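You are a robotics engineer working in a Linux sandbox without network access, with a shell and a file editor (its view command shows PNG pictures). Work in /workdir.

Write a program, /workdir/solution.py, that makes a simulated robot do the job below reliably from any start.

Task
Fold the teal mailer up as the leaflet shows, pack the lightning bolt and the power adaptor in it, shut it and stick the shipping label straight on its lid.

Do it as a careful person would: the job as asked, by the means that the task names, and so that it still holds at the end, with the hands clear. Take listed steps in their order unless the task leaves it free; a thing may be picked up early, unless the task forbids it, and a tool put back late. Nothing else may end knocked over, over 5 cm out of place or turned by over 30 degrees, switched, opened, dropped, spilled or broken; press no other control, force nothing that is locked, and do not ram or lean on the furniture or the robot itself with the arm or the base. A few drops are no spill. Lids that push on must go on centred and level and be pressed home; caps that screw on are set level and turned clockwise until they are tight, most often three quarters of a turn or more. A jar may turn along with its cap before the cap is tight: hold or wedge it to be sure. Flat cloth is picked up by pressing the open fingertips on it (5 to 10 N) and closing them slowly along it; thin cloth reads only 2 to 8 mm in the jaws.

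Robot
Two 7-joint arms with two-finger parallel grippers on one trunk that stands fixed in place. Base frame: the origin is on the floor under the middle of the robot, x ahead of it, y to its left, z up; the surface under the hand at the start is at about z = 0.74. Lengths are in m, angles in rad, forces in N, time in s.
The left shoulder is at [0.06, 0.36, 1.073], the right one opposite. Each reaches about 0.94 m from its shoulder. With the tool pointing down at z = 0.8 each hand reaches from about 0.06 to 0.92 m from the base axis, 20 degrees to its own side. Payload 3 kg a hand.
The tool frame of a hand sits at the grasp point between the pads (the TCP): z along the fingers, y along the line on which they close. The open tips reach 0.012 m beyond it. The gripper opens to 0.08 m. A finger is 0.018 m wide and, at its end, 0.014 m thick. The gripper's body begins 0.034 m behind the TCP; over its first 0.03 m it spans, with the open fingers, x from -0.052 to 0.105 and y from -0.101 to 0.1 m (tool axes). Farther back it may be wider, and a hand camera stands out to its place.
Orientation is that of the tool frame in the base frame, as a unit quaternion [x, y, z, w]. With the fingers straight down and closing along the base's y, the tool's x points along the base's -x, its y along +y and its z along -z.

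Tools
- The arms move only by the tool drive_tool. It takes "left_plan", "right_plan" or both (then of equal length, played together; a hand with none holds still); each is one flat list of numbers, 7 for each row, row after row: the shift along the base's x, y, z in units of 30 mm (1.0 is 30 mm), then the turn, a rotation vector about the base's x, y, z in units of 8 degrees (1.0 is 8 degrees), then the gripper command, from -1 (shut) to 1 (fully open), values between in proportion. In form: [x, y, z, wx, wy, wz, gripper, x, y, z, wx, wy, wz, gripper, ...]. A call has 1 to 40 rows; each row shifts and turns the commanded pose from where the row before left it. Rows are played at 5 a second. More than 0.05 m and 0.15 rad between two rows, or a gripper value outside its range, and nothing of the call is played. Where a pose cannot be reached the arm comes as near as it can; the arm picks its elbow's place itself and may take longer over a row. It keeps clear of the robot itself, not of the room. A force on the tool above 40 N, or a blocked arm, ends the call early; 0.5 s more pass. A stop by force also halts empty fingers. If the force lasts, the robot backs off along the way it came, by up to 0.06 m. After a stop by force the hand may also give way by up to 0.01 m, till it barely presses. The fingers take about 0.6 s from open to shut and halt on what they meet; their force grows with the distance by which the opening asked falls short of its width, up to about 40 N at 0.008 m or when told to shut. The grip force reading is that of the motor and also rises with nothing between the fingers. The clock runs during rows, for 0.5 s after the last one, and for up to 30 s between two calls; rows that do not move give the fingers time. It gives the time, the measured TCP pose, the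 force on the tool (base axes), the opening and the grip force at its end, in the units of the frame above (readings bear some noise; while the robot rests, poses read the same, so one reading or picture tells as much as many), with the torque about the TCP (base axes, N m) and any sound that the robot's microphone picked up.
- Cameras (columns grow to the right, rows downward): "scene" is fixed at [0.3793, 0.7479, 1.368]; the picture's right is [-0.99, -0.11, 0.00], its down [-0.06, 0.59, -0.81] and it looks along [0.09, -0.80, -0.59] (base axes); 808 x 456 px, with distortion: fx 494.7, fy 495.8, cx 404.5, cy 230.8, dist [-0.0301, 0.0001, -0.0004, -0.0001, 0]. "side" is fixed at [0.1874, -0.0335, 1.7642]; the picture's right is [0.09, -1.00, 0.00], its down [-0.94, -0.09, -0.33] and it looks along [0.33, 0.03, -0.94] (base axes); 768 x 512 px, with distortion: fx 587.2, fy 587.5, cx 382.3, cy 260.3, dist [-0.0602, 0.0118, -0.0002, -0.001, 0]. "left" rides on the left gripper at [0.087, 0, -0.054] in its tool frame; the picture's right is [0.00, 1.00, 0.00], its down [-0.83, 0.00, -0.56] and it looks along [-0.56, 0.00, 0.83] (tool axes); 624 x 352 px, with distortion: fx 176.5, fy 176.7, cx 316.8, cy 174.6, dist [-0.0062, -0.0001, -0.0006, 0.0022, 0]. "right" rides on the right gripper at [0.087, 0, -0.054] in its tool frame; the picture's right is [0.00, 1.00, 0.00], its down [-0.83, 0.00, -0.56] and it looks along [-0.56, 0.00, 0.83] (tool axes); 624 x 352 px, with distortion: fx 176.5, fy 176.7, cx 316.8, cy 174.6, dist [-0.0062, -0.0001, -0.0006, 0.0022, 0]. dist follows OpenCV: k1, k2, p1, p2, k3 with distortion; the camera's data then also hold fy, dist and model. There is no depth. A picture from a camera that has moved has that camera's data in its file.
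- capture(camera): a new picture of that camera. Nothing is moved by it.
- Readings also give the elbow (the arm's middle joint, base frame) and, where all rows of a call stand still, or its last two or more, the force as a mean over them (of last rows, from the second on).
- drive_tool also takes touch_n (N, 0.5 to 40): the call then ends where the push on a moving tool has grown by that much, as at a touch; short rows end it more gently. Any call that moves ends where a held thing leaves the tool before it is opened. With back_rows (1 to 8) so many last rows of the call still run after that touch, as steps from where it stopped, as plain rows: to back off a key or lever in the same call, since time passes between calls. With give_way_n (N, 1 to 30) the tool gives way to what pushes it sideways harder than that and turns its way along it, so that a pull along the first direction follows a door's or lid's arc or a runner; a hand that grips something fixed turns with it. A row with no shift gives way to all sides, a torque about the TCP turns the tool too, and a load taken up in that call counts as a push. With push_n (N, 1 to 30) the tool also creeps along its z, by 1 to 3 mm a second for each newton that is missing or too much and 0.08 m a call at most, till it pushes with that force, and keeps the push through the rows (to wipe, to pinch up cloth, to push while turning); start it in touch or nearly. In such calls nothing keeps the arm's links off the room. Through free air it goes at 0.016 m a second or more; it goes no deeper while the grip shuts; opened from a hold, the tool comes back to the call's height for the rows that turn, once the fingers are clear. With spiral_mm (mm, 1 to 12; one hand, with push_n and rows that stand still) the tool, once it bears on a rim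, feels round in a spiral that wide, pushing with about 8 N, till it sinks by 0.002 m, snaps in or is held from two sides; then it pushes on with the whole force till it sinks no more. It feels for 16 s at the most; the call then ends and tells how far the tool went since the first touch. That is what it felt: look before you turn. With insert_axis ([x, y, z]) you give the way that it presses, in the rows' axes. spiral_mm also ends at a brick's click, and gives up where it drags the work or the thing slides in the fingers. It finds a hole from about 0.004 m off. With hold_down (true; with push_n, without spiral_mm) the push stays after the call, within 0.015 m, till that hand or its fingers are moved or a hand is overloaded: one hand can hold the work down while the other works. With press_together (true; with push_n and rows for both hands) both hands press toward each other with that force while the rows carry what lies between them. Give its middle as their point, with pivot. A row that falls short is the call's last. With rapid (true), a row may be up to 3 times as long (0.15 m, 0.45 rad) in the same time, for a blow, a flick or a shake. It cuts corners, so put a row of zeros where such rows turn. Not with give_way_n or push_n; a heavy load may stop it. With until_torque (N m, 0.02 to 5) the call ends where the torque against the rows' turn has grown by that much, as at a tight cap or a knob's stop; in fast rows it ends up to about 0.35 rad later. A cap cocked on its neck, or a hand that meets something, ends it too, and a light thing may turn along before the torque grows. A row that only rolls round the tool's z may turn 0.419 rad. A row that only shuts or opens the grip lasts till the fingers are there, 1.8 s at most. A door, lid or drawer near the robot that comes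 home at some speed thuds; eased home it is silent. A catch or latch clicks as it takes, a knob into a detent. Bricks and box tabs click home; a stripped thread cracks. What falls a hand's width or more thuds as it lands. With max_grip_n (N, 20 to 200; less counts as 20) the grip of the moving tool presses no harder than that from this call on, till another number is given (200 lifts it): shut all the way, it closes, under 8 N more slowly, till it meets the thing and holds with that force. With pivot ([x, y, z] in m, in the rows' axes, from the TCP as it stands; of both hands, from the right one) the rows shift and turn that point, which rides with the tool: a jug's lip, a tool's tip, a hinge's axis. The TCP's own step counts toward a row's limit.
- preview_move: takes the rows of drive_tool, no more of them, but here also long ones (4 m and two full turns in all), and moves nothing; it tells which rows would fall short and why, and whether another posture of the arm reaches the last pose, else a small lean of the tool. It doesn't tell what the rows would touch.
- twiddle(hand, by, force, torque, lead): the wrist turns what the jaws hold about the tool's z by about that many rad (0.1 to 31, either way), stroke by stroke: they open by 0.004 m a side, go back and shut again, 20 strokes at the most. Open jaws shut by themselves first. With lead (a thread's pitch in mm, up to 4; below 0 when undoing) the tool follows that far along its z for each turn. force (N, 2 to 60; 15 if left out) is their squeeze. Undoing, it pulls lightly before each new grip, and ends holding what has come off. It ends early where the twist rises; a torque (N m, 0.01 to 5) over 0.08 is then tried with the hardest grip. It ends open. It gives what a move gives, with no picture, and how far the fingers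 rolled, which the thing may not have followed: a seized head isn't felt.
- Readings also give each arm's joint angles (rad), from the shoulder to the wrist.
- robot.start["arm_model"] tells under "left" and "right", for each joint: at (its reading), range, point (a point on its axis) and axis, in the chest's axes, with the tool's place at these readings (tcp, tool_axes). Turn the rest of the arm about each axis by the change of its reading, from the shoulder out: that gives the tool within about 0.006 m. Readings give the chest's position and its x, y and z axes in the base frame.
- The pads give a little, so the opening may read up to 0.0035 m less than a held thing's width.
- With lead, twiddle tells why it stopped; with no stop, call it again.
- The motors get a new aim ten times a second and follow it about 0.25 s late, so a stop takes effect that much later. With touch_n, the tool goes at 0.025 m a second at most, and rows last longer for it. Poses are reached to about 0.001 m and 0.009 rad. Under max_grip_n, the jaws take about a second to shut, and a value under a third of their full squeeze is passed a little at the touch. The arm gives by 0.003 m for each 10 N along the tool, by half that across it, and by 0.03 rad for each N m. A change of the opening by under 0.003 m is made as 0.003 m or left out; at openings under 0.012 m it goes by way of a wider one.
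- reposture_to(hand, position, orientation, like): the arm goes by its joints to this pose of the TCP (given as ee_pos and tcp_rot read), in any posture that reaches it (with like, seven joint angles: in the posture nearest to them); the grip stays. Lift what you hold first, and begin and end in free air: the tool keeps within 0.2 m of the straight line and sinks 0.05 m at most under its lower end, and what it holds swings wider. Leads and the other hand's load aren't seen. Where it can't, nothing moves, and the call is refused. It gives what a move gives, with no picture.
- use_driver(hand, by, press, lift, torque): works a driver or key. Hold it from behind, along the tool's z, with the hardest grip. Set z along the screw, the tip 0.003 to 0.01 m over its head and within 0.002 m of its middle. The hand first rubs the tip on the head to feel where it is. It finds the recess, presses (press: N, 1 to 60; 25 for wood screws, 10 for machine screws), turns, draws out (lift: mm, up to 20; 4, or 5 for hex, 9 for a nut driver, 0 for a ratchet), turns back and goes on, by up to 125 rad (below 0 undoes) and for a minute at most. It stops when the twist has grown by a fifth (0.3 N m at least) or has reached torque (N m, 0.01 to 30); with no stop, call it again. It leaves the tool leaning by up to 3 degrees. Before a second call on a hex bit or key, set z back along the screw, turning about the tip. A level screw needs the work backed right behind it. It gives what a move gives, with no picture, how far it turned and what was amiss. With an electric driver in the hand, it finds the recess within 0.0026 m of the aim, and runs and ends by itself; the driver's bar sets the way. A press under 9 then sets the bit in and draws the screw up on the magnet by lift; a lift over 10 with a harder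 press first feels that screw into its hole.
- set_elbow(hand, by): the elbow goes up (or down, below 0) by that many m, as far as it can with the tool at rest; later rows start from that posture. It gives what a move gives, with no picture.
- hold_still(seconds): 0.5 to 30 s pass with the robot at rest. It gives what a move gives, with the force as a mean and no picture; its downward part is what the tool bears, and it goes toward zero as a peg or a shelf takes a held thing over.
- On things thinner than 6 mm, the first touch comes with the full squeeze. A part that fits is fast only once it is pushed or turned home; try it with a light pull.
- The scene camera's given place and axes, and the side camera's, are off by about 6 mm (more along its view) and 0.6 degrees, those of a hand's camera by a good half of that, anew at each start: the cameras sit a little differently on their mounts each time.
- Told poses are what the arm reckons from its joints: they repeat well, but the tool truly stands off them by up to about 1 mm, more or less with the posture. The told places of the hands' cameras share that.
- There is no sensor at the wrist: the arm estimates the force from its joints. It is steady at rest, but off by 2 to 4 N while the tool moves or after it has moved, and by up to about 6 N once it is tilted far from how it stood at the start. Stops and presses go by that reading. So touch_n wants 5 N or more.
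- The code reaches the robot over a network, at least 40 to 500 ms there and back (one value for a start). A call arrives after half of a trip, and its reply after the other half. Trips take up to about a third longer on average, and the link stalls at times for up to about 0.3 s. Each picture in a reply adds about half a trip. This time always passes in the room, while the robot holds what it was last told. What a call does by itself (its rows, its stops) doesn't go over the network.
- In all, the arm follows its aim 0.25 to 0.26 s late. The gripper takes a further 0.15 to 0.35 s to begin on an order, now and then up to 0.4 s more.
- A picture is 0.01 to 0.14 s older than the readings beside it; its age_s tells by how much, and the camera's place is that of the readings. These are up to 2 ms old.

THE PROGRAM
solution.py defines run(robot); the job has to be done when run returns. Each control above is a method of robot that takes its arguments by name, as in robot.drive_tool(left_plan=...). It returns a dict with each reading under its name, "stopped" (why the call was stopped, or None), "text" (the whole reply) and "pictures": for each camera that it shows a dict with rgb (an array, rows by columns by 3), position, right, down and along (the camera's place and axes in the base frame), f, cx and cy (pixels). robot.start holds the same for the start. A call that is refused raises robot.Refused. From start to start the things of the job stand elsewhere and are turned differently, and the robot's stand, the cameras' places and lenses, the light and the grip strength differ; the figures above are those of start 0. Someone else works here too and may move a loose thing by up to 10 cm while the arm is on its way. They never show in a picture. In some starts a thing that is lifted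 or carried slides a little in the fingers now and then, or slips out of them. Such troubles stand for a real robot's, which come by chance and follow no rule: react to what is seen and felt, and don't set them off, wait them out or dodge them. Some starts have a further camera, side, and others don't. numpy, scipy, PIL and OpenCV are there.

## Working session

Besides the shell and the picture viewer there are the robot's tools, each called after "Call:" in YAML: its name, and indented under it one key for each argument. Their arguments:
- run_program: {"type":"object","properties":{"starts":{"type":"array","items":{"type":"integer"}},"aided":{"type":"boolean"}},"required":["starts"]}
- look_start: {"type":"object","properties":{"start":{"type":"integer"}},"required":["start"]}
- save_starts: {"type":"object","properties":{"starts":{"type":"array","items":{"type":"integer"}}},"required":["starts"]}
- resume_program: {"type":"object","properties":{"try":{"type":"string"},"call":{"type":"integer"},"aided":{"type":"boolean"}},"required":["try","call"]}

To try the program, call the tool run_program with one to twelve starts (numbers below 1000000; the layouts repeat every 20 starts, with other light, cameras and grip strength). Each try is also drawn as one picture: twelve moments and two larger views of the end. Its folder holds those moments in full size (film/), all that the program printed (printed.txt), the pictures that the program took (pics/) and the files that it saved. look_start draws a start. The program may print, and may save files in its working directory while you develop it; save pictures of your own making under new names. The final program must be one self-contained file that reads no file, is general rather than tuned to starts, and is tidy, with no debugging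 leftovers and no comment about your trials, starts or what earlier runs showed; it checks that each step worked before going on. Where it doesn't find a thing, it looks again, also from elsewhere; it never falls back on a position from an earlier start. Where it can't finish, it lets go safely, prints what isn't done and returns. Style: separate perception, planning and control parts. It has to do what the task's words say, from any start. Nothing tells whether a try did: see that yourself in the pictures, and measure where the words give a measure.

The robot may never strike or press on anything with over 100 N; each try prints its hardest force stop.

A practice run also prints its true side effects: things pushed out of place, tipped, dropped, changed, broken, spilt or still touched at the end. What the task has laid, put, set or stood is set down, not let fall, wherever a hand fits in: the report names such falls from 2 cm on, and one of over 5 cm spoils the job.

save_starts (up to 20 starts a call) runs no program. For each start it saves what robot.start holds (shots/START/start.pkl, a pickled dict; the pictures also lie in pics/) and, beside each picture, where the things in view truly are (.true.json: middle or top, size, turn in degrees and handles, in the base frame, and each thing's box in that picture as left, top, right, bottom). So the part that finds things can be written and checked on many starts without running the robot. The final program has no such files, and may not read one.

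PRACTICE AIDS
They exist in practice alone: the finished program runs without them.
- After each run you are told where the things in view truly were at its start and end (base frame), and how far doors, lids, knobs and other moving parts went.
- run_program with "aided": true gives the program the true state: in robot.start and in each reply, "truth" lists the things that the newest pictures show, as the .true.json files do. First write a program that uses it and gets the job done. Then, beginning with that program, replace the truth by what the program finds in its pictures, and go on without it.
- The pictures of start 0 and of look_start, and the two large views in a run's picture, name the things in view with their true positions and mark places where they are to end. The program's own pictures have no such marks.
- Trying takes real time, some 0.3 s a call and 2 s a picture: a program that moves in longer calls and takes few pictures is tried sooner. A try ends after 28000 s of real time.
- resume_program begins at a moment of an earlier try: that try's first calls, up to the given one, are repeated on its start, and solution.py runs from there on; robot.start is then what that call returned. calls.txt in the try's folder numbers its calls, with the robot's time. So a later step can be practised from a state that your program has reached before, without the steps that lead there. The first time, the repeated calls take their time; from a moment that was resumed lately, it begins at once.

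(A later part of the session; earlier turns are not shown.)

```bash
cd /workdir; sed -n 285,515p src/job.py
```

```text
        arms.go(hand, shifted(wing_pinch(frame, 0, 80, 130), 100 * UP))
        guess = {**self.mailer, **state_of(frame), "front": HANGING, "back": 0.0}
        fit = best_fit(SHAPES[MAILER], [guess], {**ON_TABLE, "z": 20.0, "pitch": 6.0, "roll": 6.0, "back": 5.0}, self.eyes.views(hand))
        dbg(self, f'hanging {place_of(fit).origin - frame.origin} {np.array([fit[k] for k in ("yaw", "pitch", "roll", "back")])} {fit["support"]:.2f}', hand, est=(MAILER, fit))
        if fit["support"] < SEEN:
            raise Trouble("the sheet does not hang as it should")
        frame = place_of(fit).mirrored(frame.side)
        arms.go(hand, shifted(wing_pinch(frame, 0, 80, 70), 30 * UP), wing_pinch(frame, 0, 80, 45), 15.0, wing_pinch(frame, 0, 80))
        arms.pinch(hand, "the lid's wing")
        arms.go(hand, *[wing_pinch(frame, angle, 0) for angle in range(5, 126, 5)])
        arms.wait(3)
        dbg(self, '125', 'left', 'right')
        arms.go(hand, *[wing_pinch(frame, angle, 0) for angle in range(120, 64, -5)])

    def lay_down(self, site, grasp):
        """Lays the hanging sheet on the table, once the other hand is out of the way."""
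        arms, carrier, bender = self.arms, HAND[site.side], HAND[-site.side]
        arms.grip(bender, 50)
        clear = backed(arms.told[bender], 60)
        arms.move({bender: [clear, shifted(backed(clear, 60), 40 * UP), aside(-site.side, site.origin)]})
        if arms.measured(carrier).width > 1.5:
            low, down = shifted(wall_pinch(site, grasp, 55, 0), (max(0, 450 - site.origin[0]), 0, 30)), wall_pinch(site, grasp, 68, 0)
            arms.move({carrier: [20.0, shifted(low, 140 * UP), low, 8.0, shifted(wall_pinch(site, grasp, 55, 0), 25 * UP)]})
            for _ in range(3):
                arms.move({carrier: [shifted(down, UP)] * 4}, step=8.0)
                arms.let_go(carrier, 60, 6 * down.rot[:, 2])
                guesses = [{**self.mailer, **state_of(site), "back": back} for back in (57.0, 0.0)]
                fit = best_fit(SHAPES[MAILER], guesses, ON_TABLE, self.eyes.views())
                dbg(self, 'released', est=(MAILER, fit))
                if site.local(place_of(fit).origin)[1] < 16:
                    break
            self.mailer.update(state_of(site))
        arms.grip(carrier, 60)
        arms.go(carrier, 12.0, backed(arms.told[carrier], 60), 45.0, wall_pinch(site, grasp, 88, 60, 220))
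        dbg(self, 'laid', carrier, bender)

    def overfold_walls(self):
        """Bends the back and front walls far inward and dwells there, so that they spring back to about upright."""
        arms, frame, other = self.arms, self.box, self.box.mirrored(-1)
        pusher, holder = "right", "left"
        clear = HALF_DEPTH + 229 * cos(min(self.crease("back"), 80)) + 65

        def push(way):
            arms.go(pusher, *[wall_push(frame, way, angle) for angle in range(90, 141, 5)],
                    2.0, wall_push(frame, way, 145), wall_push(frame, way, 148.5), step=12)
            arms.wait(3)
            dbg(self, 'over', 'left', 'right')
            arms.go(pusher, *[wall_push(frame, way, angle) for angle in range(140, 89, -10)])

        arms.go_both({holder: [flap_hold(other, 150)], pusher: [rear(frame, 190, clear, 260, 0)]})
        self.confirm()
        arms.go(holder, flap_hold(other, 8), 2.0, flap_hold(other, CARD + 1))
        arms.hold_down(holder)
        # The hand gets low before it meets the tuck flap, whose end would otherwise catch under the wrist.
        arms.go(pusher, rear(frame, 50, clear, 150, 0), rear(frame, 40, clear - 15, 85, 4),
                10.0, rear(frame, 30, clear - 29, 56, 6), rear(frame, 30, 170, 50, 16),
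                12.0, rear(frame, 30, 110, 50, 28), rear(frame, 30, 80, 50, 30))
        push(1)
        arms.go(pusher, rear(frame, 30, 115, 55, 25), rear(frame, 30, 165, 110, 0), rear(frame, 60, 160, 270, 0),
                frame.pose((120, 0, 270), 0), frame.pose((60, -110, 230), -90), frame.pose((30, -110, 120), -90),
                frame.pose((30, -110, 46), -90))
        push(-1)
        arms.go(pusher, frame.pose((30, -110, 46), -90), frame.pose((30, -120, 140), -90), frame.pose((150, -80, 260), -45))
        arms.let_up(holder)

    # ---- the sides

    def take_front_wall(self, frame):
        arms, holder, there = self.arms, HAND[-frame.side], wall_hold(frame, 36)
        arms.go(holder, shifted(backed(there, 90), frame.axes @ (-60, 0, 60)), shifted(backed(there, 90), frame.axes @ (0, -10, 0)))
        self.confirm()
        arms.go(holder, 20.0, backed(there, 35), there)
        arms.pinch(holder, "the front wall")
        dbg(self, 'holding', holder)

    def drag(self, site, side):
        """Draws the box to a site by its front wall, which the hand opposite `side` holds."""
        frame, goal = self.box.mirrored(side), site.mirrored(side)
        self.arms.go_both({HAND[side]: [watch(side, site.origin, 230)], HAND[-side]: [wall_hold(frame, 0)]})
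        self.arms.go(HAND[-side], wall_hold(goal, 0), step=12, turn=3)
        self.mailer.update(state_of(site))
        return goal

    def leave_front_wall(self, frame):
        arms, holder = self.arms, HAND[-frame.side]
        arms.let_go(holder, 30, -4 * UP)
        there = arms.told[holder]
        arms.go(holder, backed(there, 45), shifted(there, frame.axes @ (-60, -20, 90)), shifted(there, frame.axes @ (-150, 10, 170)))

    def fold_ears(self, frame, fixed):
        """Turns one side's ears in. The walls are `fixed` once the other side is rolled."""
        arms, hand = self.arms, HAND[frame.side]
        out = frame.axes @ (1, 0, 0)

        def front(angle):
            return ear_push(frame, -1, angle, 0, (0, 0), 88 if fixed else HELD)

        def back(angle):
            return back_ear_push(frame, angle, fixed)

        arms.go(hand, shifted(front(-18), 90 * UP + 40 * out), shifted(front(-18), 50 * UP), front(-18),
                15.0, *map(front, range(-10, 147, 12)))
        arms.wait(3)
        dbg(self, 'dwell', hand)
        start = shifted(back(0), frame.axes @ (3, 14, 0))
        arms.go(hand, *map(front, range(130, 69, -20)), frame.pose((175, -60, 110), 0, width=80),
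                shifted(start, 50 * out + 50 * UP), shifted(start, 25 * out), start, 15.0, *map(back, range(0, 151, 10)))
        arms.wait(3)
        dbg(self, 'dwell', hand)
        arms.go(hand, *map(back, range(135, 74, -15)), shifted(back(75), 40 * UP + 10 * out))
        if fixed:
            arms.go(hand, frame.pose((220, -20, 130), -90))
            return
        arms.go(hand, back_ear_pinch(frame, 68, 40, 45), back_ear_pinch(frame, 68, 40))
        arms.pinch(hand, "the back ear")
        arms.go(hand, *[back_ear_pinch(frame, wall, 0) for wall in range(72, 97, 3)])
        arms.grip(hand, 30)
        arms.go(hand, back_ear_pinch(frame, 86, 30), back_ear_pinch(frame, 86, 30, 50),
                shifted(back_ear_pinch(frame, 80, 0, 70), 120 * out))

    def check_ears(self, frame):
        hand = HAND[frame.side]
        self.arms.go(hand, ramp(frame, 270, 140, 0, 35))
        view, = self.eyes.views(hand)
        dbg(self, f'ears {[view.shows("teal", unfolded_ear(frame, way)).mean().round(1) for way in (-1, 1)]}', hand)
        if any(view.shows("teal", unfolded_ear(frame, way)).mean() > 0.7 for way in (-1, 1)):
            raise Trouble("an ear has not stayed in")

    def roll_side(self, frame, fixed):
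        """Tips the box to get under a side flap, rolls that over the ears and presses its tabs home."""
        arms, worker, holder = self.arms, HAND[frame.side], HAND[-frame.side]
        tipping = [wall_hold(frame, 0, roll, 95 if fixed else 141) for roll in np.linspace(0, 20 if fixed else 17, 7)]
        arms.go(worker, ramp(frame, 270, 140, 0, 35))
        arms.go(holder, *tipping)
        arms.go(worker, ramp(frame, 240, 60, 0, 35), ramp(frame, 190, 48, 0, 35), step=20)
        arms.go(holder, *tipping[::-1])
        raising = (175, 70, 0, 33), (160, 91, -30, 30), (139, 103, -70, 25), (119, 106, -90, 25), (97, 99, -90, 30)
        arms.go(worker, *[ramp(frame, *key) for key in raising], step=10)
        dbg(self, 'raised', worker)
        rolling = ((161, 62, 30, 60), (161, 62, 30, 60), (142, 48, 35, 60), (133, 38, 35, 60), (112, 48, 26, 48),
                   (94, 50, 16, 46), (94, 32, 12, 40), (94, 27, 8, 26), (95, 27, 4, 17))
        ready = astride(frame, 97, 24.5, 0, 15)
        arms.go(worker, *[astride(frame, *key) for key in rolling], ready, ready, step=5, loose=True)
        dbg(self, 'rolled', worker)
        arms.clicks = 0
        for width in (8.4, 8.0, 8.8, 8.6, 8.2, 8.8) * 4:
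            arms.press(worker, 22, 18, width)
            dbg(self, f'press {width}', worker)
            arms.press(worker, 22, 8, 15)
            dbg(self, 'open', worker)
            if arms.clicks:
                break
            arms.let_up(worker, 11)
            arms.go(worker, ready, step=2, loose=True)
        arms.press(worker, 27, 8, 22)
        arms.let_up(worker, 20)
        if arms.clicks:
            self.locked.add(frame.side)
        arms.go(worker, astride(frame, 105, 110, 0, 30), astride(frame, 200, 180, 0, 30))

    def make_side(self, side, site, then):
        worker, fixed = HAND[side], -side in self.locked
        path = [self.watching(worker), watch(side, site.origin, 230), *side_extremes(site.mirrored(side), fixed)]
        self.arms.ready({worker: path}, self.attempt // 2, 85)
        self.take_front_wall(self.box.mirrored(side))
        frame = self.drag(site, side)
        if self.crease(worker + " outer") < 20:
            self.fold_ears(frame, fixed)
            self.check_ears(frame)
        self.roll_side(frame, fixed)
        self.leave_front_wall(self.drag(then, side))

    # ---- packing

    def holds(self, item):
        return abs(self.arms.measured("left").width - item.width) < 6

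    def pick(self, item, goal):
        """Picks an item up with the left hand, in a posture that also suits the goal."""
        arms, hand = self.arms, "left"
        place = handy(item, self.places[item.name])
        arms.ready({hand: [watch(-1, self.sites.home.origin), over_item(item, place, 160, 70), item_grasp(item, place, 30, 70),
                           over_item(item, goal, 130, 0), item_grasp(item, goal, 6, 0)]}, self.attempt // 2)
        arms.go(hand, over_item(item, place, 160, 70))
        for height in (110, 40, 40, 40):
            arms.go(hand, over_item(item, place, height, 70))
            fit = best_fit(SHAPES[item.name], [state_of(place)], ON_TABLE, self.eyes.views(hand))
            dbg(self, f'hover {height}', est=(item.name, fit))
            if fit["support"] < GLIMPSED:
                raise Trouble(f"the {item.name} is not where it was")
            shift = np.linalg.norm(place_of(fit).origin - place.origin)
            self.places[item.name] = place = handy(item, place_of(fit))
            if height == 40 and shift < 6:
                break
        width = item.width + PLAY
        arms.go(hand, over_item(item, place, 40, width), item_grasp(item, place, 40, width))
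        arms.go(hand, item_grasp(item, place, item.grip_z, width), step=5, touch_n=10)
        arms.grip(hand, 0)
        dbg(self, 'gripped', hand)
        if not self.holds(item):
            raise Trouble(f"the {item.name} is not between the jaws")

    @contextmanager
    def carrying(self, item, goal):
        """Picks an item up, and sets it back down if what follows goes wrong."""
        self.pick(item, goal)
        place = self.places[item.name]
        try:
            self.arms.go("left", 20.0, item_grasp(item, place, 30, 0), 45.0, over_item(item, place, 130, 0))
            yield
        except self.troubles:
            if self.holds(item) and self.arms.told["left"].width == 0:
                self.arms.move({"left": [raised(self.arms.told["left"], TABLE + 140)]})
                self.put_down(item, place)
            raise

    def release(self, item, place, height):
        """Lowers the held item until the fingertips are at a height or it stands, and lets go."""
        arms, hand = self.arms, "left"
        arms.go(hand, item_grasp(item, place, height + 16, 0), step=12)
        arms.move({hand: [item_grasp(item, place, height, 0)]}, step=4, touch_n=7)
        dbg(self, 'low', hand)
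        arms.grip(hand, item.width + 7)
        arms.go(hand, item_grasp(item, place, 30, item.width + 7), over_item(item, place, 80, item.width + 7), step=20)

    def put_down(self, item, place):
        self.arms.go("left", over_item(item, place, 130, 0), item_grasp(item, place, 30, 0))
        self.release(item, place, item.grip_z + 0.5)
        self.places[item.name] = place

    def slid(self, item, place):
```

```bash
cd /workdir; cat src/plan.py
```

```text
# ======================================================================================
# Planning: the poses of each step, in the frame of the thing that is worked on.
# A frame's side names the hand on its +x side.
# ======================================================================================

CARRY = 260.0     # how high the sheet's floor hangs while its back crease is begun
SLOPE = -16.0     # how that floor slopes
HANGING = 34.0    # the front crease's angle under the sheet's weight
HELD = 85.0       # the front wall's angle in the hand that holds the box by it
STANDING = 89.0   # the back wall's angle once the sides hold it
PLAY = 12.0       # how much wider than an item the jaws come down on it
NAIL = np.array([-HALF_FINGER, 0, TIP])   # the edge of the shut fingertips, away from the camera

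# Rectangles (x0, x1, y0, y1) that the card and the hands need, lower than the goods are tall or than the feeder is.
SHEET = [(-227, 227, -58, 58), (-141, 141, -120, 120), (-135, 135, 120, 222), (-78, 78, 222, 285)]
FRONT_LOW = [(-95, 95, -200, -110)]
FRONT_TALL = [(-75, 130, -170, -90), (5, 50, -245, -90), (-65, 105, -205, -90)]
FLAPS = [(-230, 230, -85, 60), (-150, 150, -160, 200)]
LEFT_LOW = [(-345, 230, -125, 135)]
RIGHT_LOW = [(-200, 345, -125, 135)]
RIGHT_TALL = [(-400, 400, -40, 20), (-330, 330, -125, 120), (-275, 275, -200, 220)]
BOX_TALL = [(-140, 140, -120, 120)]
INSIDE = [(-75, 75, -48, 48)]

Sites = namedtuple("Sites", "laying left right home")


def watch(side, over, out=185.0, height=330.0, lean=22.0):
    """Beside a point on the table, with the camera looking down and across."""
    return Place((*over[:2], TABLE), -90, side).pose((out, 0, height), 0, (lean, 0), 0, tip=(0, 0, 0))


def lookout(side, number=0):
    """High over the table, with the camera looking down and ahead."""
    x, y = ((390, 230), (520, 400), (580, 160))[number]
    return Pose(np.array([x, -side * y, TABLE + 350]), attitude(180), 0.0)


def stopover(side):
    """In free air and far from the arm's limits."""
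    return Pose(np.array([560.0, -side * 330.0, TABLE + 350]), attitude(MIDDLE_HEADING[HAND[side]]), 0.0)


def aside(side, of):
    return Pose(np.array([420.0, of[1] - side * 480.0, TABLE + 340]), attitude(-side * 90), 0.0)


# ---- room to work

def grid(place, rectangles, pitch=15.0):
    """Points that cover rectangles of a frame."""
    def span(low, high):
        return np.linspace(low, high, 2 + int((high - low) / pitch))

    return place.point([(x, y, 0) for x0, x1, y0, y1 in rectangles for x in span(x0, x1) for y in span(y0, y1)])


def outskirts(item, margin):
    x, y = np.array(item.size) / 2 + margin
    return -x, x, -y, y


def footprint(item, place, margin=0.0):
    return grid(place, [outskirts(item, margin)], 10.0)


def finger_room(item, place):
    """The zone that the fingers need on both sides of an item."""
    reach = (item.width + PLAY) / 2 + FINGER + 8
    return Place(place.origin, place.yaw + item.heading), [(-14, 14, -reach, reach)]


def gap(points, zones):
    """The least distance from points to zones, each a frame and its rectangles."""
    return min(np.hypot(x - np.clip(x, x0, x1), y - np.clip(y, y0, y1)).min()
               for place, rectangles in zones for x, y in [place.local(points)[:, :2].T] for x0, x1, y0, y1 in rectangles)


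def choose_sites(edge, label):
    """Where to work on the mailer: square to the robot, on the table, and just clear of the feeder."""
    def clear(x, rectangles):
        places = [Place((x, 10 + y, TABLE), -90) for y in sorted(range(-250, 290, 10), key=abs)]
        return max(places, key=lambda place: min(gap(feeder, [(place, rectangles)]), 12))

    feeder, x = grid(label, FEEDER), max(475, edge + 75)
    return Sites(clear(min(x, edge + 215), FLAPS), clear(x, FLAPS), clear(x, RIGHT_TALL), clear(x, BOX_TALL))


def room_for_front(sheet, label, edge):
    """The nearest place for the flat sheet at which a hand has room to get at its front edge."""
    def rearmost(place):
        return grid(place, SHEET, 60)[:, 0].max()

    feeder = grid(label, FEEDER)
    for shift in sorted(((x, y, 0) for x in range(-60, 41, 10) for y in range(-200, 201, 10)), key=np.linalg.norm):
        place = Place(sheet.origin + shift, sheet.yaw)
        on_table = place.origin[0] >= min(sheet.origin[0], edge + 200) and rearmost(place) <= max(edge + 465, rearmost(sheet))
        if on_table and gap(feeder, [(place, FRONT_TALL + SHEET * any(shift))]) > 8:
            return place
    return sheet


def busy_zones(sites, sheet):
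    """Where the goods must not lie."""
    return [(sheet, FRONT_LOW + SHEET), (sites.laying, FLAPS), (sites.left, LEFT_LOW), (sites.right, RIGHT_LOW)]


def waiting_places(item, zones, box):
    """Places for an item outside the zones, each with the points that have to be bare table; the roomiest and nearest first."""
    spots = sorted(((x, y, TABLE) for x in range(340, 800, 10) for y in range(100, 600, 10)),
                   key=lambda spot: np.linalg.norm(spot - box.point((-300, 170, 0))))
    places = [Place(spot, yaw) for spot in spots if gap(np.array([spot]), zones) > 25 for yaw in (0, -45, -90, 45)]
    gaps = [gap(footprint(item, place), zones) for place in places]
    for margin in (30, 20, 11):
        for place, room in zip(places, gaps):
            if room > margin - 5:
                yield place, np.vstack([footprint(item, place, margin), grid(*finger_room(item, place), 5.0)])


# ---- the front and back walls

def sheet_hold(frame, z, pull=0.0):
    """One open finger on the sheet's floor."""
    lean = toward(100, 24)
    return frame.pose((0, 24 - pull, z), 100, lean, 40, corner(100, lean, -UP))


def edge_push(frame, y, z):
    """The shut fingertips against the front wall's free edge."""
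    return frame.pose((28, y, z), -90, tip=NAIL)


def behind_front(frame, edge, angle):
    """The shut fingertips behind the front wall, whose free edge lay at y = `edge` and which now stands at `angle`.

    At low angles they rise faster than that edge does, or it would jam against them."""
    back = np.interp(angle, (50, 100), (0, 15))
    below = np.interp(angle, (20, 55, 90), (16, 7, 10))
    slope = max(angle, 90 - back)
    y = edge + WALL * (1 - cos(angle)) + below * cos(slope) - MID * sin(angle)
    return frame.pose((28, y, MID + WALL * sin(angle) - below * sin(slope)), -90, (0, -back), tip=NAIL)


def wall_pinch(frame, grasp, angle, width, radius=48.0):
    """The jaws astride the front wall, which stands at `angle`. A grasp is a place along the wall and a heading."""
    point = (grasp[0], -HALF_DEPTH - radius * cos(angle), MID + radius * sin(angle))
    return frame.pose(point, grasp[1], (0, angle - 90), width, tip=(0, 0, 0))


def carry_path(start, grasp, angle, end):
    """Lifts the sheet by its front wall and swings it round to hang in the frame `end`."""
    first, last = wall_pinch(start, grasp, angle, 0), wall_pinch(end, grasp, HANGING, 0)
    turn = wrap(end.yaw - start.yaw)
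    path = [first, shifted(first, 60 * UP)]
    for t in np.linspace(0, 1, 2 + int(abs(turn) / 10)):
        frame = Place(start.origin, start.yaw + turn * t, start.side)
        rot = wall_pinch(frame, grasp, angle + (HANGING - SLOPE - angle) * t, 0).rot
        path.append(Pose(np.array([*(first.pos + (last.pos - first.pos) * t)[:2], TABLE + 340 - 20 * t]), rot, 0.0))
    return path + [last]


def wing_pinch(frame, angle, width, out=0.0):
    """The jaws on a lid wing from the side, with the back crease at `angle`."""
    point = on_panel({"back": angle}, "lid", 116 + out, 193)
    return frame.pose(point, 270 + angle, (90, 0), width, tip=(0, 0, 0))


def flap_hold(frame, z):
    """Both open fingers on a side flap."""
    return frame.pose((203, 0, z), 0, width=80)


def rear(frame, x, y, z, lean):
    return frame.pose((x, y, z), 90, (0, lean))


def wall_push(frame, way, angle, radius=48.0):
    """The shut fingertips on the outside of the back (way 1) or front (way -1) wall, which stands at `angle`."""
    lean = np.interp(angle, (90, 130), (30, 15)) if way > 0 else 0.0
    off = MID + HALF_FINGER * abs(sin(angle + lean))
    y = HALF_DEPTH + radius * cos(angle) + off * sin(angle)
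    return frame.pose((30, way * y, MID + radius * sin(angle) - off * cos(angle)), way * 90, (0, way * lean))


# ---- the ears and the side walls

def wall_hold(frame, width, roll=0.0, edge=141.0):
    """The jaws astride the front wall near its -x end, with the box tipped by `roll` about the line x = -edge."""
    edge = np.array([-edge, 0, 0])
    point = np.array([-64, -HALF_DEPTH - 52 * cos(HELD), MID + 52 * sin(HELD)])
    tipped = spin([0, -roll, 0])
    rot = tipped @ spin([90 - HELD, 0, 0]) @ attitude(180, (-26, 0))
    return frame.pose(edge + tipped @ (point - edge), *heading_and_lean(rot), width, tip=(0, 0, 0))


def ear_push(frame, way, angle, heading, lean, wall, reach=40.0, z=38.0):
    """One open finger on the outside of the back (way 1) or front (way -1) ear, which stands at `angle`."""
    outward = np.array([sin(angle), way * cos(angle), 0])
    along = np.array([cos(angle), -way * sin(angle), 0])
    hinge = np.array([EAR_X, way * (HALF_DEPTH + z * cos(wall)), z])
    facing = np.clip(-4 * outward @ attitude(heading, lean), -1, 1)
    tip = np.array([facing[0] * HALF_FINGER, way * (80 + FINGER) / 2 + facing[1] * FINGER / 2, TIP])
    return frame.pose(hinge + reach * along + MID * outward, heading, lean, 80, tip)


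def back_ear_push(frame, angle, fixed):
    """The hand rolls and leans to get past the lid's wing. The ear pulls its wall in and then out, unless that is `fixed`."""
    keys = np.array([(0, -18, 37, -14, 84, 43), (15, -25, 36, -20, 90, 43), (30, -55, 26, -28, 93, 43),
                     (50, -75, 20, -30, 94, 43), (70, -90, 12, -29, 92, 43), (90, -100, 8, -26, 84, 42),
                     (115, -102, 2, -19, 74, 33), (150, -102, 0, -10, 64, 35)])
    heading, lean_x, lean_y, wall, reach = (np.interp(angle, keys[:, 0], column) for column in keys.T[1:])
    if not fixed:
        return ear_push(frame, 1, angle, heading, (lean_x, lean_y), wall, reach, z=36.0)
    lean_y = min(lean_y, -25) if angle > 50 else lean_y
    return ear_push(frame, 1, angle, heading, (lean_x, lean_y), 88, min(reach, 40), np.interp(angle, (50, 90), (36, 41)))


def back_ear_pinch(frame, wall, width, lift=0.0):
    point = on_panel({"back": wall, "right back ear": 90}, "right back ear", EAR_X + 40, HALF_DEPTH + 44)
    return frame.pose(point + lift * UP, -90, (0, 70 - wall), width, tip=(0, 0, 0))


def unfolded_ear(frame, way):
    """Points on the back (way 1) or front (way -1) ear, if that has sprung back out."""
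    return frame.point([(EAR_X + reach, way * HALF_DEPTH, z) for reach in (28, 34, 40) for z in (25, 35, 45)])


def ramp(frame, x, z, heading, lean):
    """The shut fingers as a ramp under the side flap."""
    return frame.pose((x, -8, z), heading, (lean, 0), 0, corner(heading, (lean, 0), (-1, 0, 0)))


def astride(frame, x, z, lean, width):
    """The jaws astride the side wall, placed by the end of the outer finger's pad."""
    return frame.pose((x, np.interp(lean, (8, 26), (4, -8)), z), -90, (lean, 0), width, (0, -width / 2, TIP))


def side_extremes(frame, fixed):
    """The poses of a side's making that ask the most of the arm."""
    return [*(ear_push(frame, -1, angle, 0, (0, 0), HELD) for angle in (-18, 146)),
            *(back_ear_push(frame, angle, fixed) for angle in (0, 30, 70, 150)),
            ramp(frame, 190, 48, 0, 35), ramp(frame, 97, 99, -90, 30),
            astride(frame, 133, 38, 35, 60), astride(frame, 97, 24.5, 0, 15)]


# ---- the goods

def item_grasp(item, place, z, width):
    return place.pose((0, 0, z), item.heading, toward(item.heading, 6), width)


def over_item(item, place, z, width):
    """Higher up, the hand keeps farther ahead of things near its shoulder, or the elbow would fold shut."""
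    return shifted(item_grasp(item, place, z, width), (max(0, 400 - place.origin[0]) * max(0, z - 30) / 90, 0, 0))


def handy(item, place):
    """An item looks the same turned half round; this is the way that suits the left wrist."""
    return place if abs(wrap(place.yaw + item.heading - 130)) <= 90 else Place(place.origin, place.yaw + 180)


# ---- the lid

def lid_angles(lid, **more):
    """The crease angles of a box whose lid stands at `lid` to the floor."""
    return {"back": STANDING, "lid": lid - STANDING, **{name.replace("_", " "): angle for name, angle in more.items()}}


def rim_press(frame, above, out=0.0):
    """One open finger on the front wall's top edge, toward its -x end."""
    return frame.pose((-50 - out, -HALF_DEPTH - 1, TOP_Z + above), 180, width=80, tip=(0, (80 + FINGER) / 2, TIP))


def tuck_pinch(frame, tuck, width, out=0.0, lid=92.0):
    """The jaws on the tuck flap from the side."""
    point = on_panel(lid_angles(lid, tuck=tuck), "tuck", 66 + out, LID_END + 45)
    rot = spin([lid - 90 + tuck, 0, 0]) @ attitude(180, (np.interp(tuck, (70, 110), (80, 87)), 0))
    return frame.pose(point, *heading_and_lean(rot), width, tip=(0, 0, 0))


def wing_grasp(frame, wing, heading, width, back_off=0.0, lid=90.0):
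    """The tip of the outer finger's pad on the outside of a lid wing."""
    point = on_panel(lid_angles(lid, right_wing=wing), "right wing", WING_X + 33, 187, -MID - back_off)
    return frame.pose(point, heading, toward(heading, 45), width, (-HALF_FINGER, -max(width, CARD) / 2, TIP))


def wing_cage(frame, x, front, gap=0.0):
    """From the side: one finger `gap` behind the lid, the other with its tip at `x`, and `front` before the lid."""
    width = front + MID + gap
    return frame.pose(on_panel(lid_angles(93), "lid", x, 194, front), 180, (80, 0), width, (0, -width / 2, TIP))


def corner_grasp(frame, stage, least, off=0.0):
    """From above, the jaws across the crease between lid and tuck flap. The stages fold both on from their `least` angles."""
    keys = np.array([(92, 67, 12, 45), (105, 69, 24, 44), (118, 72, 42, 42), (128, 80, 56, 40), (132, 90, 63, 40),
                     (135, 100, 63, 40), (140, 113, 63, 40), (148, 114, 63, 39), (157, 114, 63, 37)])
    lid, tuck, on_lid, on_tuck = (np.interp(stage, range(len(keys)), column) for column in keys.T)
    angles = lid_angles(max(lid, least[0]), tuck=max(tuck, least[1]))
    back = on_panel(angles, "lid", 0, LID_END - on_lid, -MID - off)
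    front = on_panel(angles, "tuck", 0, LID_END + on_tuck, -MID - off)
    chord = front - back
    return frame.pose((back + front) / 2, 0, (0, np.degrees(np.arctan2(chord[2], -chord[1]))), np.linalg.norm(chord))


def lid_push(frame, lid, lean, width):
    """The hind finger on the lid, with the other one ahead of it in the air."""
    point = on_panel(lid_angles(lid), "lid", 0, LID_END - 63, -MID)
    return frame.pose(point, 0, (0, lean), width, (0, -width / 2, TIP))


# ---- the label

LabelWays = namedtuple("LabelWays", "looking lifting peeling over laying leaving")


def label_ways(feeder, spot, heading):
    """The right hand's paths, all from the label's -y end, with the fingertips at (y, z).

    The lower finger lifts the free end before the jaws shut, which would otherwise crumple it."""
    def path(frame, width, *points):
        return [frame.pose((0, y, z), heading, (0, -50), width) for y, z in points]

    return LabelWays(path(feeder, 26, (50, 200), (15, 120), (-18, 45)),
                     path(feeder, 26, (-38, 26), (-45, 10), (-28, -3.5), (-28, 4), (-24.5, 12)),
                     path(feeder, 0, (-20, 28), (-8, 53), (0, 78), (15, 120)),
                     path(spot, 0, (-8, 110), (-8, 62)),
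                     path(spot, 0, (-8, 54), (-12, 48), (-19, 36), (-24, 24), (-26, 17)),
                     path(spot, 10, (-24, 21), (-44, 21), (-64, 25), (-70, 60)))


def label_dab(frame, x, y, z):
    """The shut fingertips on the label, with the wrist leaning out of the other hand's way."""
    return frame.pose((x, y, z), 90, (0, 24), 0, NAIL * (-1, 1, 1))


# ---- the arms' postures

ELBOW_OUT = np.array([-1.3, 1.35, 1.9, 2.4, -1.0, 1.3, -0.5])    # leaves room between the arms
ELBOW_UP = np.array([0.5, 0.2, 0.2, 2.3, 0.0, 0.8, -0.8])
ELBOW_WIDE = np.array([-0.9, 1.0, 2.0, 2.8, -1.7, 1.5, 0.5])     # lets the tool lean toward the trunk, close to it


class Reach:
    """One arm's kinematics, to choose a posture from which it can follow a path."""

    def __init__(self, start, hand):
        model = start["arm_model"][hand]
        chest = np.array(start["chest position"]) * 1000
        self.hand = hand
        self.at = np.array(model["at"])
        self.low, self.high = np.array(model["range"]).T
        self.points = np.array(model["point"]) * 1000 + chest
        self.axes = np.array(model["axis"]) / np.linalg.norm(model["axis"], axis=1, keepdims=True)
        self.tcp = np.array(model["tcp"]) * 1000 + chest
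        self.tool = np.array(model["tool_axes"]).T

    def forward(self, joints):
        """The tool's place and axes, each joint's place, and the Jacobian."""
        rot, shift, points, axes = np.eye(3), np.zeros(3), [], []
        for point, axis, angle in zip(self.points, self.axes, np.degrees(joints - self.at)):
            points.append(rot @ point + shift)
            axes.append(rot @ axis)
            turn = spin(axis * angle)
            rot, shift = rot @ turn, rot @ (point - turn @ point) + shift
        pos = rot @ self.tcp + shift
        return pos, rot @ self.tool, np.array(points), np.hstack([np.cross(axes, (pos - points) / 300), axes]).T

    def solve(self, pose, joints):
        """The joints nearest to the given ones that reach a pose, and their ease: below 0 if they miss it."""
        for _ in range(25):
            pos, rot, _, jacobian = self.forward(joints)
            error = np.r_[(pose.pos - pos) / 300, Rotation.from_matrix(pose.rot @ rot.T).as_rotvec()]
            if np.abs(error).max() < 2e-3:
                room = np.clip(np.minimum(joints - self.low, self.high - joints) / 0.4, 0, 1)
                return joints, np.linalg.svd(jacobian * room, compute_uv=False)[-1]
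            change = jacobian.T @ np.linalg.solve(jacobian @ jacobian.T + 1e-3 * np.eye(6), error)
            joints = np.clip(joints + change / max(1, np.abs(change).max() / 0.3), self.low, self.high)
        return joints, -np.abs(error).max()

    def unfolded(self, pose, joints):
        """A pose and its joints, moved out from the shoulder if the elbow is nearly folded shut there."""
        outward = (pose.pos - self.points[0]) * (1, 1, 0)
        for _ in range(8):
            if joints[3] > 2.7:
                pose = shifted(pose, outward * 15 / np.linalg.norm(outward))
                joints = self.solve(pose, joints)[0]
        return pose, joints

    def swivel(self, joints):
        """How far the elbow stands out from straight up, round the line from shoulder to wrist."""
        points = self.forward(joints)[2]
        line = (points[4] - points[0]) / np.linalg.norm(points[4] - points[0])
        up, elbow = UP - line * line[2], points[3] - points[0]
        return np.degrees(np.arctan2(SIDE[self.hand] * elbow @ np.cross(line, up), elbow @ up))

    def follow(self, path, joints):
        """The joints at a path's end, and the least ease on the way. An elbow turned in or down counts against it."""
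        least = np.inf
        for pose in stepped(self.hand, path, 50.0, 12.0):
            joints, ease = self.solve(pose, joints)
            least = min(least, ease - 0.01 * max(0, abs(self.swivel(joints) - 45) - 65))
            if least < -0.05:
                break
        return joints, least

    def postures(self, path, present, swivel=75.0):
        """Ratings and joints at a path's first pose, the best for following that path first."""
        scattered = np.random.default_rng(0).uniform(self.low, self.high, (60, 7)) * (0.8, 0.8, 0.8, 0, 0.8, 0.6, 0.8)
        rated = []
        for seed in (present, ELBOW_OUT, ELBOW_UP, ELBOW_WIDE, *(scattered + (0, 0, 0, 2.3, 0, 0, 0))):
            joints, ease = self.solve(path[0], seed)
            if ease > 0.05 and all(np.abs(joints - other).max() > 0.25 for _, other in rated):
                rating = min(self.follow(path, joints)[1], 0.2) - 0.001 * abs(self.swivel(joints) - swivel)
                rated.append((rating + 0.03 * (seed is present), joints))
        return sorted(rated, key=lambda pair: -pair[0])
```

```bash
cd /workdir; cat src/ctl.py src/main.py src/dev.py src/card.py
```

```text
# ======================================================================================
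# Control: the arms
# ======================================================================================

class Trouble(Exception):
    """A step did not go as planned."""


class Arms:
    """Plays lists of poses, and keeps the pose that each hand was last told."""

    def __init__(self, robot):
        self.robot = robot
        self.reply = robot.start
        self.reach = {hand: Reach(robot.start, hand) for hand in SIDE}
        self.told = {hand: self.measured(hand) for hand in SIDE}
        self.clicks = 0

    def measured(self, hand):
        return Pose(np.array(self.reply[hand + "_ee_pos"]) * 1000,
                    Rotation.from_quat(self.reply[hand + "_tcp_rot"]).as_matrix(),
                    min(self.reply[hand + "_grip_width"] * 1000, 80.0))

    def force(self, hand):
        return np.array(self.reply[hand + "_contact_force"])

    def joints(self, hand):
        return np.array(self.reply[hand + "_joint angles"])

    def settle(self, hand):
        """Takes the measured pose for the told one, after a call that chose its own way."""
        self.told[hand] = opened(self.measured(hand), self.told[hand].width)

    def astray(self, hand):
        there, told = self.measured(hand), self.told[hand]
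        return np.linalg.norm(there.pos - told.pos) > 14 or Rotation.from_matrix(there.rot @ told.rot.T).magnitude() > 0.1

    @staticmethod
    def rows(poses):
        rows = []
        for a, b in zip(poses, poses[1:]):
            turn = np.degrees(Rotation.from_matrix(b.rot @ a.rot.T).as_rotvec())
            rows += [*(b.pos - a.pos) / 30, *turn / 8, np.clip(b.width / 40 - 1, -1, 1)]
        return [float(value) for value in rows]

    def move(self, paths, step=45.0, turn=7.5, loose=False, **options):
        """Plays a path for one hand or for both, and returns why it did not get to the end, or None.

        With `loose`, the jaws only guide the work, so the path goes on when they lose touch with it."""
        tracks = {hand: stepped(hand, [self.told[hand], *path], step, turn) for hand, path in paths.items()}
        count = max(len(track) for track in tracks.values())
        for track in tracks.values():
            track += [track[-1]] * (count - len(track))
        done = 0
        while done < count - 1:
            parts = {hand: [self.told[hand]] + track[done + 1:done + 41] for hand, track in tracks.items()}
            self.reply = self.robot.drive_tool(**{hand + "_plan": self.rows(part) for hand, part in parts.items()}, **options)
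            text, stopped = self.reply["text"], self.reply["stopped"]
            self.clicks += sum(line.count("click") for line in text.splitlines() if "heard" in line)
            self.told.update({hand: part[-1] for hand, part in parts.items()})
            if not stopped and "push_n" not in options and any(map(self.astray, parts)):
                stopped = "a hand fell short of its pose"
            for hand in SIDE:
                if hand in parts and (stopped or "push_n" in options) or re.search(hand + r" hand(\): the force| out of reach)", text):
                    self.settle(hand)
            row = re.search(r"row (\d+).*left the tool", stopped or "")
            if stopped and not (loose and row):
                return stopped
            done += max(1, int(row.group(1)) - 1) if stopped else 40
        return None

    def go_both(self, paths, **options):
        """Plays paths that have to run through."""
        stopped = self.move(paths, **options)
        if stopped:
            raise Trouble(stopped.split(";")[0])

    def go(self, hand, *path, **options):
        self.go_both({hand: path}, **options)

    def wait(self, seconds):
        self.reply = self.robot.hold_still(seconds=seconds)

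    def fly(self, hand, pose, joints):
        """Goes to a pose by the joints, and tells whether there was a way."""
        try:
            self.reply = self.robot.reposture_to(hand=hand, position=(pose.pos / 1000).tolist(), like=joints.tolist(),
                                                 orientation=Rotation.from_matrix(pose.rot).as_quat().tolist())
        except self.robot.Refused:
            return False
        self.settle(hand)
        return True

    def bring(self, goals, slack=0.4):
        """Takes hands to poses high in the air, each into the posture nearest to the joints given with it."""
        paths, flights = {}, {}
        for hand, (pose, like) in goals.items():
            reach, here = self.reach[hand], self.told[hand]
            wanted = reach.solve(pose, like)[0]
            path = [raised(here, TABLE + 260), pose]
            joints, ease = reach.follow([here, *path], self.joints(hand))
            if ease < 0.05 or np.abs(joints - wanted).max() > slack:
                path, flights[hand] = [opened(raised(here, TABLE + 320), pose.width)], reach.unfolded(pose, wanted)
            paths[hand] = path
        self.move(paths)
        for hand, flight in flights.items():
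            if not self.fly(hand, *flight):
                self.move({hand: [stopover(SIDE[hand])]})
                if not self.fly(hand, *flight) and self.fly(hand, stopover(SIDE[hand]), ELBOW_UP):
                    self.fly(hand, *flight)
        short = {hand: [pose] for hand, (pose, _) in goals.items() if np.linalg.norm(self.told[hand].pos - pose.pos) > 10}
        if short:
            self.go_both(short)

    def ready(self, paths, choice=0, swivel=75.0):
        """Brings hands to the starts of their paths, in postures from which they can follow them."""
        goals = {}
        for hand, path in paths.items():
            rated = self.reach[hand].postures(path, self.joints(hand), swivel)
            if not rated:
                raise Trouble(f"the {hand} arm cannot get there")
            good = [joints for rating, joints in rated if rating > 0] or [rated[0][1]]
            goals[hand] = path[0], good[choice % len(good)]
        self.bring(goals, 0.15)

    def swing_elbow(self, hand, like):
        """Moves the elbow toward a posture while the tool stays where it is."""
        reach, joints = self.reach[hand], self.joints(hand)
        wanted = reach.solve(self.told[hand], np.r_[like[:6], joints[6]])[0]
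        rise = reach.forward(wanted)[2][3, 2] - reach.forward(joints)[2][3, 2]
        if abs(rise) > 25:
            self.reply = self.robot.set_elbow(hand=hand, by=float(rise) / 1000)

    def grip(self, hand, width):
        """Sets the opening, and returns what it then reads."""
        self.move({hand: [opened(self.told[hand], width)] * 2})
        return self.measured(hand).width

    def pinch(self, hand, what):
        if not 1.5 < self.grip(hand, 0) < 5:
            raise Trouble(what + " is not between the jaws")

    def let_go(self, hand, width, stroke):
        """Opens the jaws from a standing wall. Card may cling to a pad, so a short stroke strips it off."""
        self.grip(hand, 12)
        self.move({hand: [shifted(self.told[hand], stroke), self.told[hand]]}, step=3.0, loose=True)
        self.grip(hand, width)

    def touch(self, hand, by):
        """Feels along `by`, and tells whether the tool met something."""
        return bool(self.move({hand: [shifted(self.told[hand], by)]}, step=1.0, touch_n=5))

    def press(self, hand, force, rows=6, width=None):
        """Pushes along the tool with a steady force, while the jaws go to `width`."""
        pose = self.told[hand] if width is None else opened(self.told[hand], width)
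        self.move({hand: [pose] * rows}, push_n=force, loose=True)

    def hold_down(self, hand, force=18.0):
        """From just above the work, presses it onto the table until the hand is moved again."""
        for _ in range(3):
            stopped = self.move({hand: [self.told[hand]] * 8}, push_n=force, hold_down=True, insert_axis=[0, 0, -1])
            if not stopped and self.force(hand)[2] > force / 2:
                return
        raise Trouble(f"the {hand} hand finds nothing to press on")

    def let_up(self, hand, by=25.0):
        self.move({hand: [shifted(self.told[hand], by * UP)] * 2}, step=6.0, loose=True)
        self.settle(hand)

    def withdraw(self):
        """Lets go with both hands, and draws them back the way they point."""
        for hand in SIDE:
            self.settle(hand)
        for hand in SIDE:
            if self.told[hand].pos[2] < TABLE + 250:
                self.move({hand: [opened(backed(self.told[hand], 2), min(80, self.measured(hand).width + 12))] * 4}, loose=True)
                self.move({hand: [backed(self.told[hand], 30), 40.0, backed(self.told[hand], 100)]}, step=10, loose=True)



def run(robot):
    job = Job(robot)
    steps = job.steps()
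    while steps and job.perform(steps[0]):
        steps.pop(0)
    if steps:
        job.guarded("standing clear", job.overview)
        print("Not done: " + "; ".join(step.name for step in steps) + ".")
    else:
        print("The mailer is folded, packed, shut and labelled.")


np.set_printoptions(precision=1, suppress=True, linewidth=250)
import pickle, time, traceback
NAMES={'front wall':'front','back wall':'back','lid':'lid','tuck flap':'tuck'}
for _s in('left','right'): NAMES.update({f'{_s} front ear':f'{_s} front ear',f'{_s} back ear':f'{_s} back ear',f'{_s} outer wall':f'{_s} outer',f'{_s} wall top':f'{_s} top',f'{_s} inner wall':f'{_s} inner',f'{_s} lid wing':f'{_s} wing'})
TRUTH={}; LOG=[]; FITS=[]
def take(r):
    for t in r.get('truth',[]): TRUTH[t['name'].replace('teal mailer ','')]=t
def true_angles(): return {v:TRUTH[k]['now'] for k,v in NAMES.items() if k in TRUTH}
def short(A): return ' '.join(f"{''.join(w[0] for w in n.split())}={v:.0f}" for n,v in sorted(A.items()) if abs(v)>1.5 and n in PANELS and not(n.endswith(('top','inner','outer','ear')) and abs(v-90)<4))
def dbg(job,name,*hands,est=None):
    name=str(name); a=job.arms; B=job.box if 'yaw' in job.mailer else Place([0,0,0],0); out=f"{a.reply['clock']:.0f} #{len(LOG)} {name}:"
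    for h in hands:
        p=a.measured(h); out+=f" {h[0]}{B.local(p.pos)} w{p.width:.1f} F{a.force(h)@B.axes} J{a.joints(h)}"
    m=TRUTH.get('teal mailer')
    if m and hands and not est: out+=f" box{B.local(np.array(m['centre'])*1000).round()} {m['yaw']:.0f}/{m['tilt']}"
    out+=''.join(' <'+l[:40]+'>' for l in a.reply['text'].split('\n') if 'heard' in l)
    if est:
        n,s=est; t=TRUTH.get(n); FITS.append((len(LOG),name,n,dict(s),dict(TRUTH))); out+=f" sup {s['support']:.2f}"
        if 'yaw' in s:
            out+=f" at({s['x']:.0f},{s['y']:.0f},{s['yaw']:.0f})"
            if t:
                d=wrap(s['yaw']-t['yaw']); d=d if n==MAILER else (d+90)%180-90
                out+=f" err({s['x']-t['centre'][0]*1000:.1f},{s['y']-t['centre'][1]*1000:.1f},{d:.1f})"
            if n==MAILER: out+=' EST '+short(s)+' TRUE'
    if hands and not est or est and est[0]==MAILER: out+=' '+short(true_angles())
    open('dbg.txt','a').write(out+'\n')
    if name.startswith('===='): STATES.append((len(LOG)-1,name,{k:v for k,v in vars(job).items() if k not in('arms','eyes','troubles')},job.eyes.mounts)); STATES[-1]=pickle.dumps(plain(STATES[-1]))
STATES=[]
def plain(x):
    if isinstance(x,Place): return ('Place',list(map(float,x.origin)),x.yaw)
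    if isinstance(x,Item): return x.name
    if isinstance(x,dict): return {k:plain(v) for k,v in x.items()}
    if isinstance(x,(list,tuple,set,np.ndarray)): return [plain(v) for v in x]
    return round(float(x),3) if isinstance(x,(float,np.floating)) else x
class Spy:
    def __init__(s,robot): s.robot=robot; LOG.append(('start',{},{x:v for x,v in robot.start.items() if x not in('pictures','truth')})); take(robot.start)
    def __getattr__(s,n):
        f=getattr(s.robot,n)
        if not callable(f) or n in('Refused',): return f
        def g(**k):
            t=time.time(); r=f(**k); take(r); LOG.append((n,k,{'real':time.time()-t,**{x:v for x,v in r.items() if x not in('pictures','truth')}})); return r
        return g
def restore(job,S):
    _,_,V,M=S; P=lambda p:Place(p[1],p[2])
    job.mailer=V['mailer']; job.places={k:P(p) for k,p in V['places'].items()}; job.packed={i for i in ITEMS if i.name in V['packed']}; job.locked=set(V['locked'])
    job.labelled=V['labelled']; job.edge=V['edge']; job.left_end=V.get('left_end',600); job.sites=Sites(*map(P,V['sites']))
    for h in SIDE: job.eyes.mounts[h][:]=M[h]
def run(robot):
    job=Job(Spy(robot))
    try:
        steps=job.steps()
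        if RESUME: restore(job,RESUME); steps=steps[[s.name for s in steps].index(RESUME[1][5:-2]):]
        for step in steps[:COUNT]:
            if not job.perform(step): print('NOT DONE',step.name); dbg(job,'NOT DONE '+step.name); break
        dbg(job,'end','left','right')
    except Exception: print("CRASH"); dbg(job,"CRASH "+traceback.format_exc()[-400:])
    finally:
        pickle.dump(LOG,open('log.pkl','wb')); pickle.dump((FITS,STATES,job.eyes.mounts),open('fits.pkl','wb'))

# ======================================================================================
# The mailer. Its frame: the middle of its floor, y toward the lid, z up from the table.
# ======================================================================================

TABLE = 740.0
CARD = 3.0
MID = CARD / 2
HALF_DEPTH = 56.3     # front and back creases
EAR_X = 90.0
SIDE_X = 93.2
WALL = 63.1           # every wall's height, crease to crease
TOP_Z = MID + WALL
LID_END = 229.1       # the crease between lid and tuck flap
WING_X = 82.0

Panel = namedtuple("Panel", "parent hinge outward outline")


def both_ways(half):
    return half + [(-x, y) for x, y in reversed(half)]


def flat_panels():
    panels = {
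        "floor": Panel(None, None, None, both_ways([(93.2, -56.3), (93.2, 56.3)])),
        "front": Panel("floor", (0, -56.3), (0, -1), both_ways([(90, -56.3), (90, -119.3), (10.5, -119.3), (6, -110)])),
        "back": Panel("floor", (0, 56.3), (0, 1), both_ways([(90, 56.3), (90, 119.4)])),
        "lid": Panel("back", (0, 119.4), (0, 1), both_ways([(82, 119.4), (82, 229.1)])),
        "tuck": Panel("lid", (0, 229.1), (0, 1), both_ways([(77.5, 229.1), (76, 266), (71, 279), (59, 285)])),
    }
    ear = [(90, 59), (141.3, 60), (141.3, 101.5), (116, 115), (90, 117)]
    for side, name in HAND.items():
        def add(part, parent, hinge, outline):
            panels[f"{name} {part}"] = Panel(parent, (side * hinge, 0), (side, 0), [(side * x, y) for x, y in outline])

        add("front ear", "front", EAR_X, [(x, -y) for x, y in ear])
        add("back ear", "back", EAR_X, ear)
        add("wing", "lid", WING_X, [(82, 121), (97, 125), (112, 136), (125, 152), (135.2, 169), (135.2, 203), (82, 222)])
        add("outer", "floor", SIDE_X, [(93.2, -57.5), (156.3, -57.5), (156.3, 57.5), (93.2, 57.5)])
        add("top", f"{name} outer", 156.3, [(156.3, -54), (163, -54), (163, 54), (156.3, 54)])
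        add("inner", f"{name} top", 163, [(163, -53.5), (222.7, -50.7), (222.7, 50.7), (163, 53.5)])
    return panels


PANELS = flat_panels()


def fold(angles):
    """For each panel, the rotation and shift that take it from the flat sheet to the given crease angles."""
    placed = {"floor": (np.eye(3), np.zeros(3))}
    for name, panel in PANELS.items():
        if panel.parent:
            rot, shift = placed[panel.parent]
            hinge = np.array([*panel.hinge, MID])
            own = spin(np.array([panel.outward[1], -panel.outward[0], 0]) * angles.get(name, 0.0))
            placed[name] = rot @ own, rot @ (hinge - own @ hinge) + shift
    return placed


def on_panel(angles, name, x, y, off=0.0):
    """Where a point of the flat sheet, `off` above its middle plane, lies once folded."""
    rot, shift = fold(angles)[name]
    return rot @ np.array([x, y, MID + off]) + shift



# The other things. An item is gripped at `heading`, and goes to `spot` in the box, turned by `turn`.
Item = namedtuple("Item", "name size heading width grip_z spot turn")
BOLT = Item("lightning bolt", (120.0, 50.0), -153.0, 38.0, 6.0, (-20.0, 2.0), 45.0)
ADAPTOR = Item("power adaptor", (66.0, 38.0), 180.0, 38.0, 10.0, (40.0, -5.0), 90.0)
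ITEMS = (BOLT, ADAPTOR)
LABEL = "shipping label"
LABEL_SPOT = (20.0, 1.0)   # its middle on the shut mailer, as the leaflet shows
MAILER = "teal mailer"
FEEDER = [(-60, 60, -20.5, 97.5), (-30, 30, -45, 0)]   # its body and the label's free end, in the label's frame
FEEDER_HEIGHT = 75.0
```

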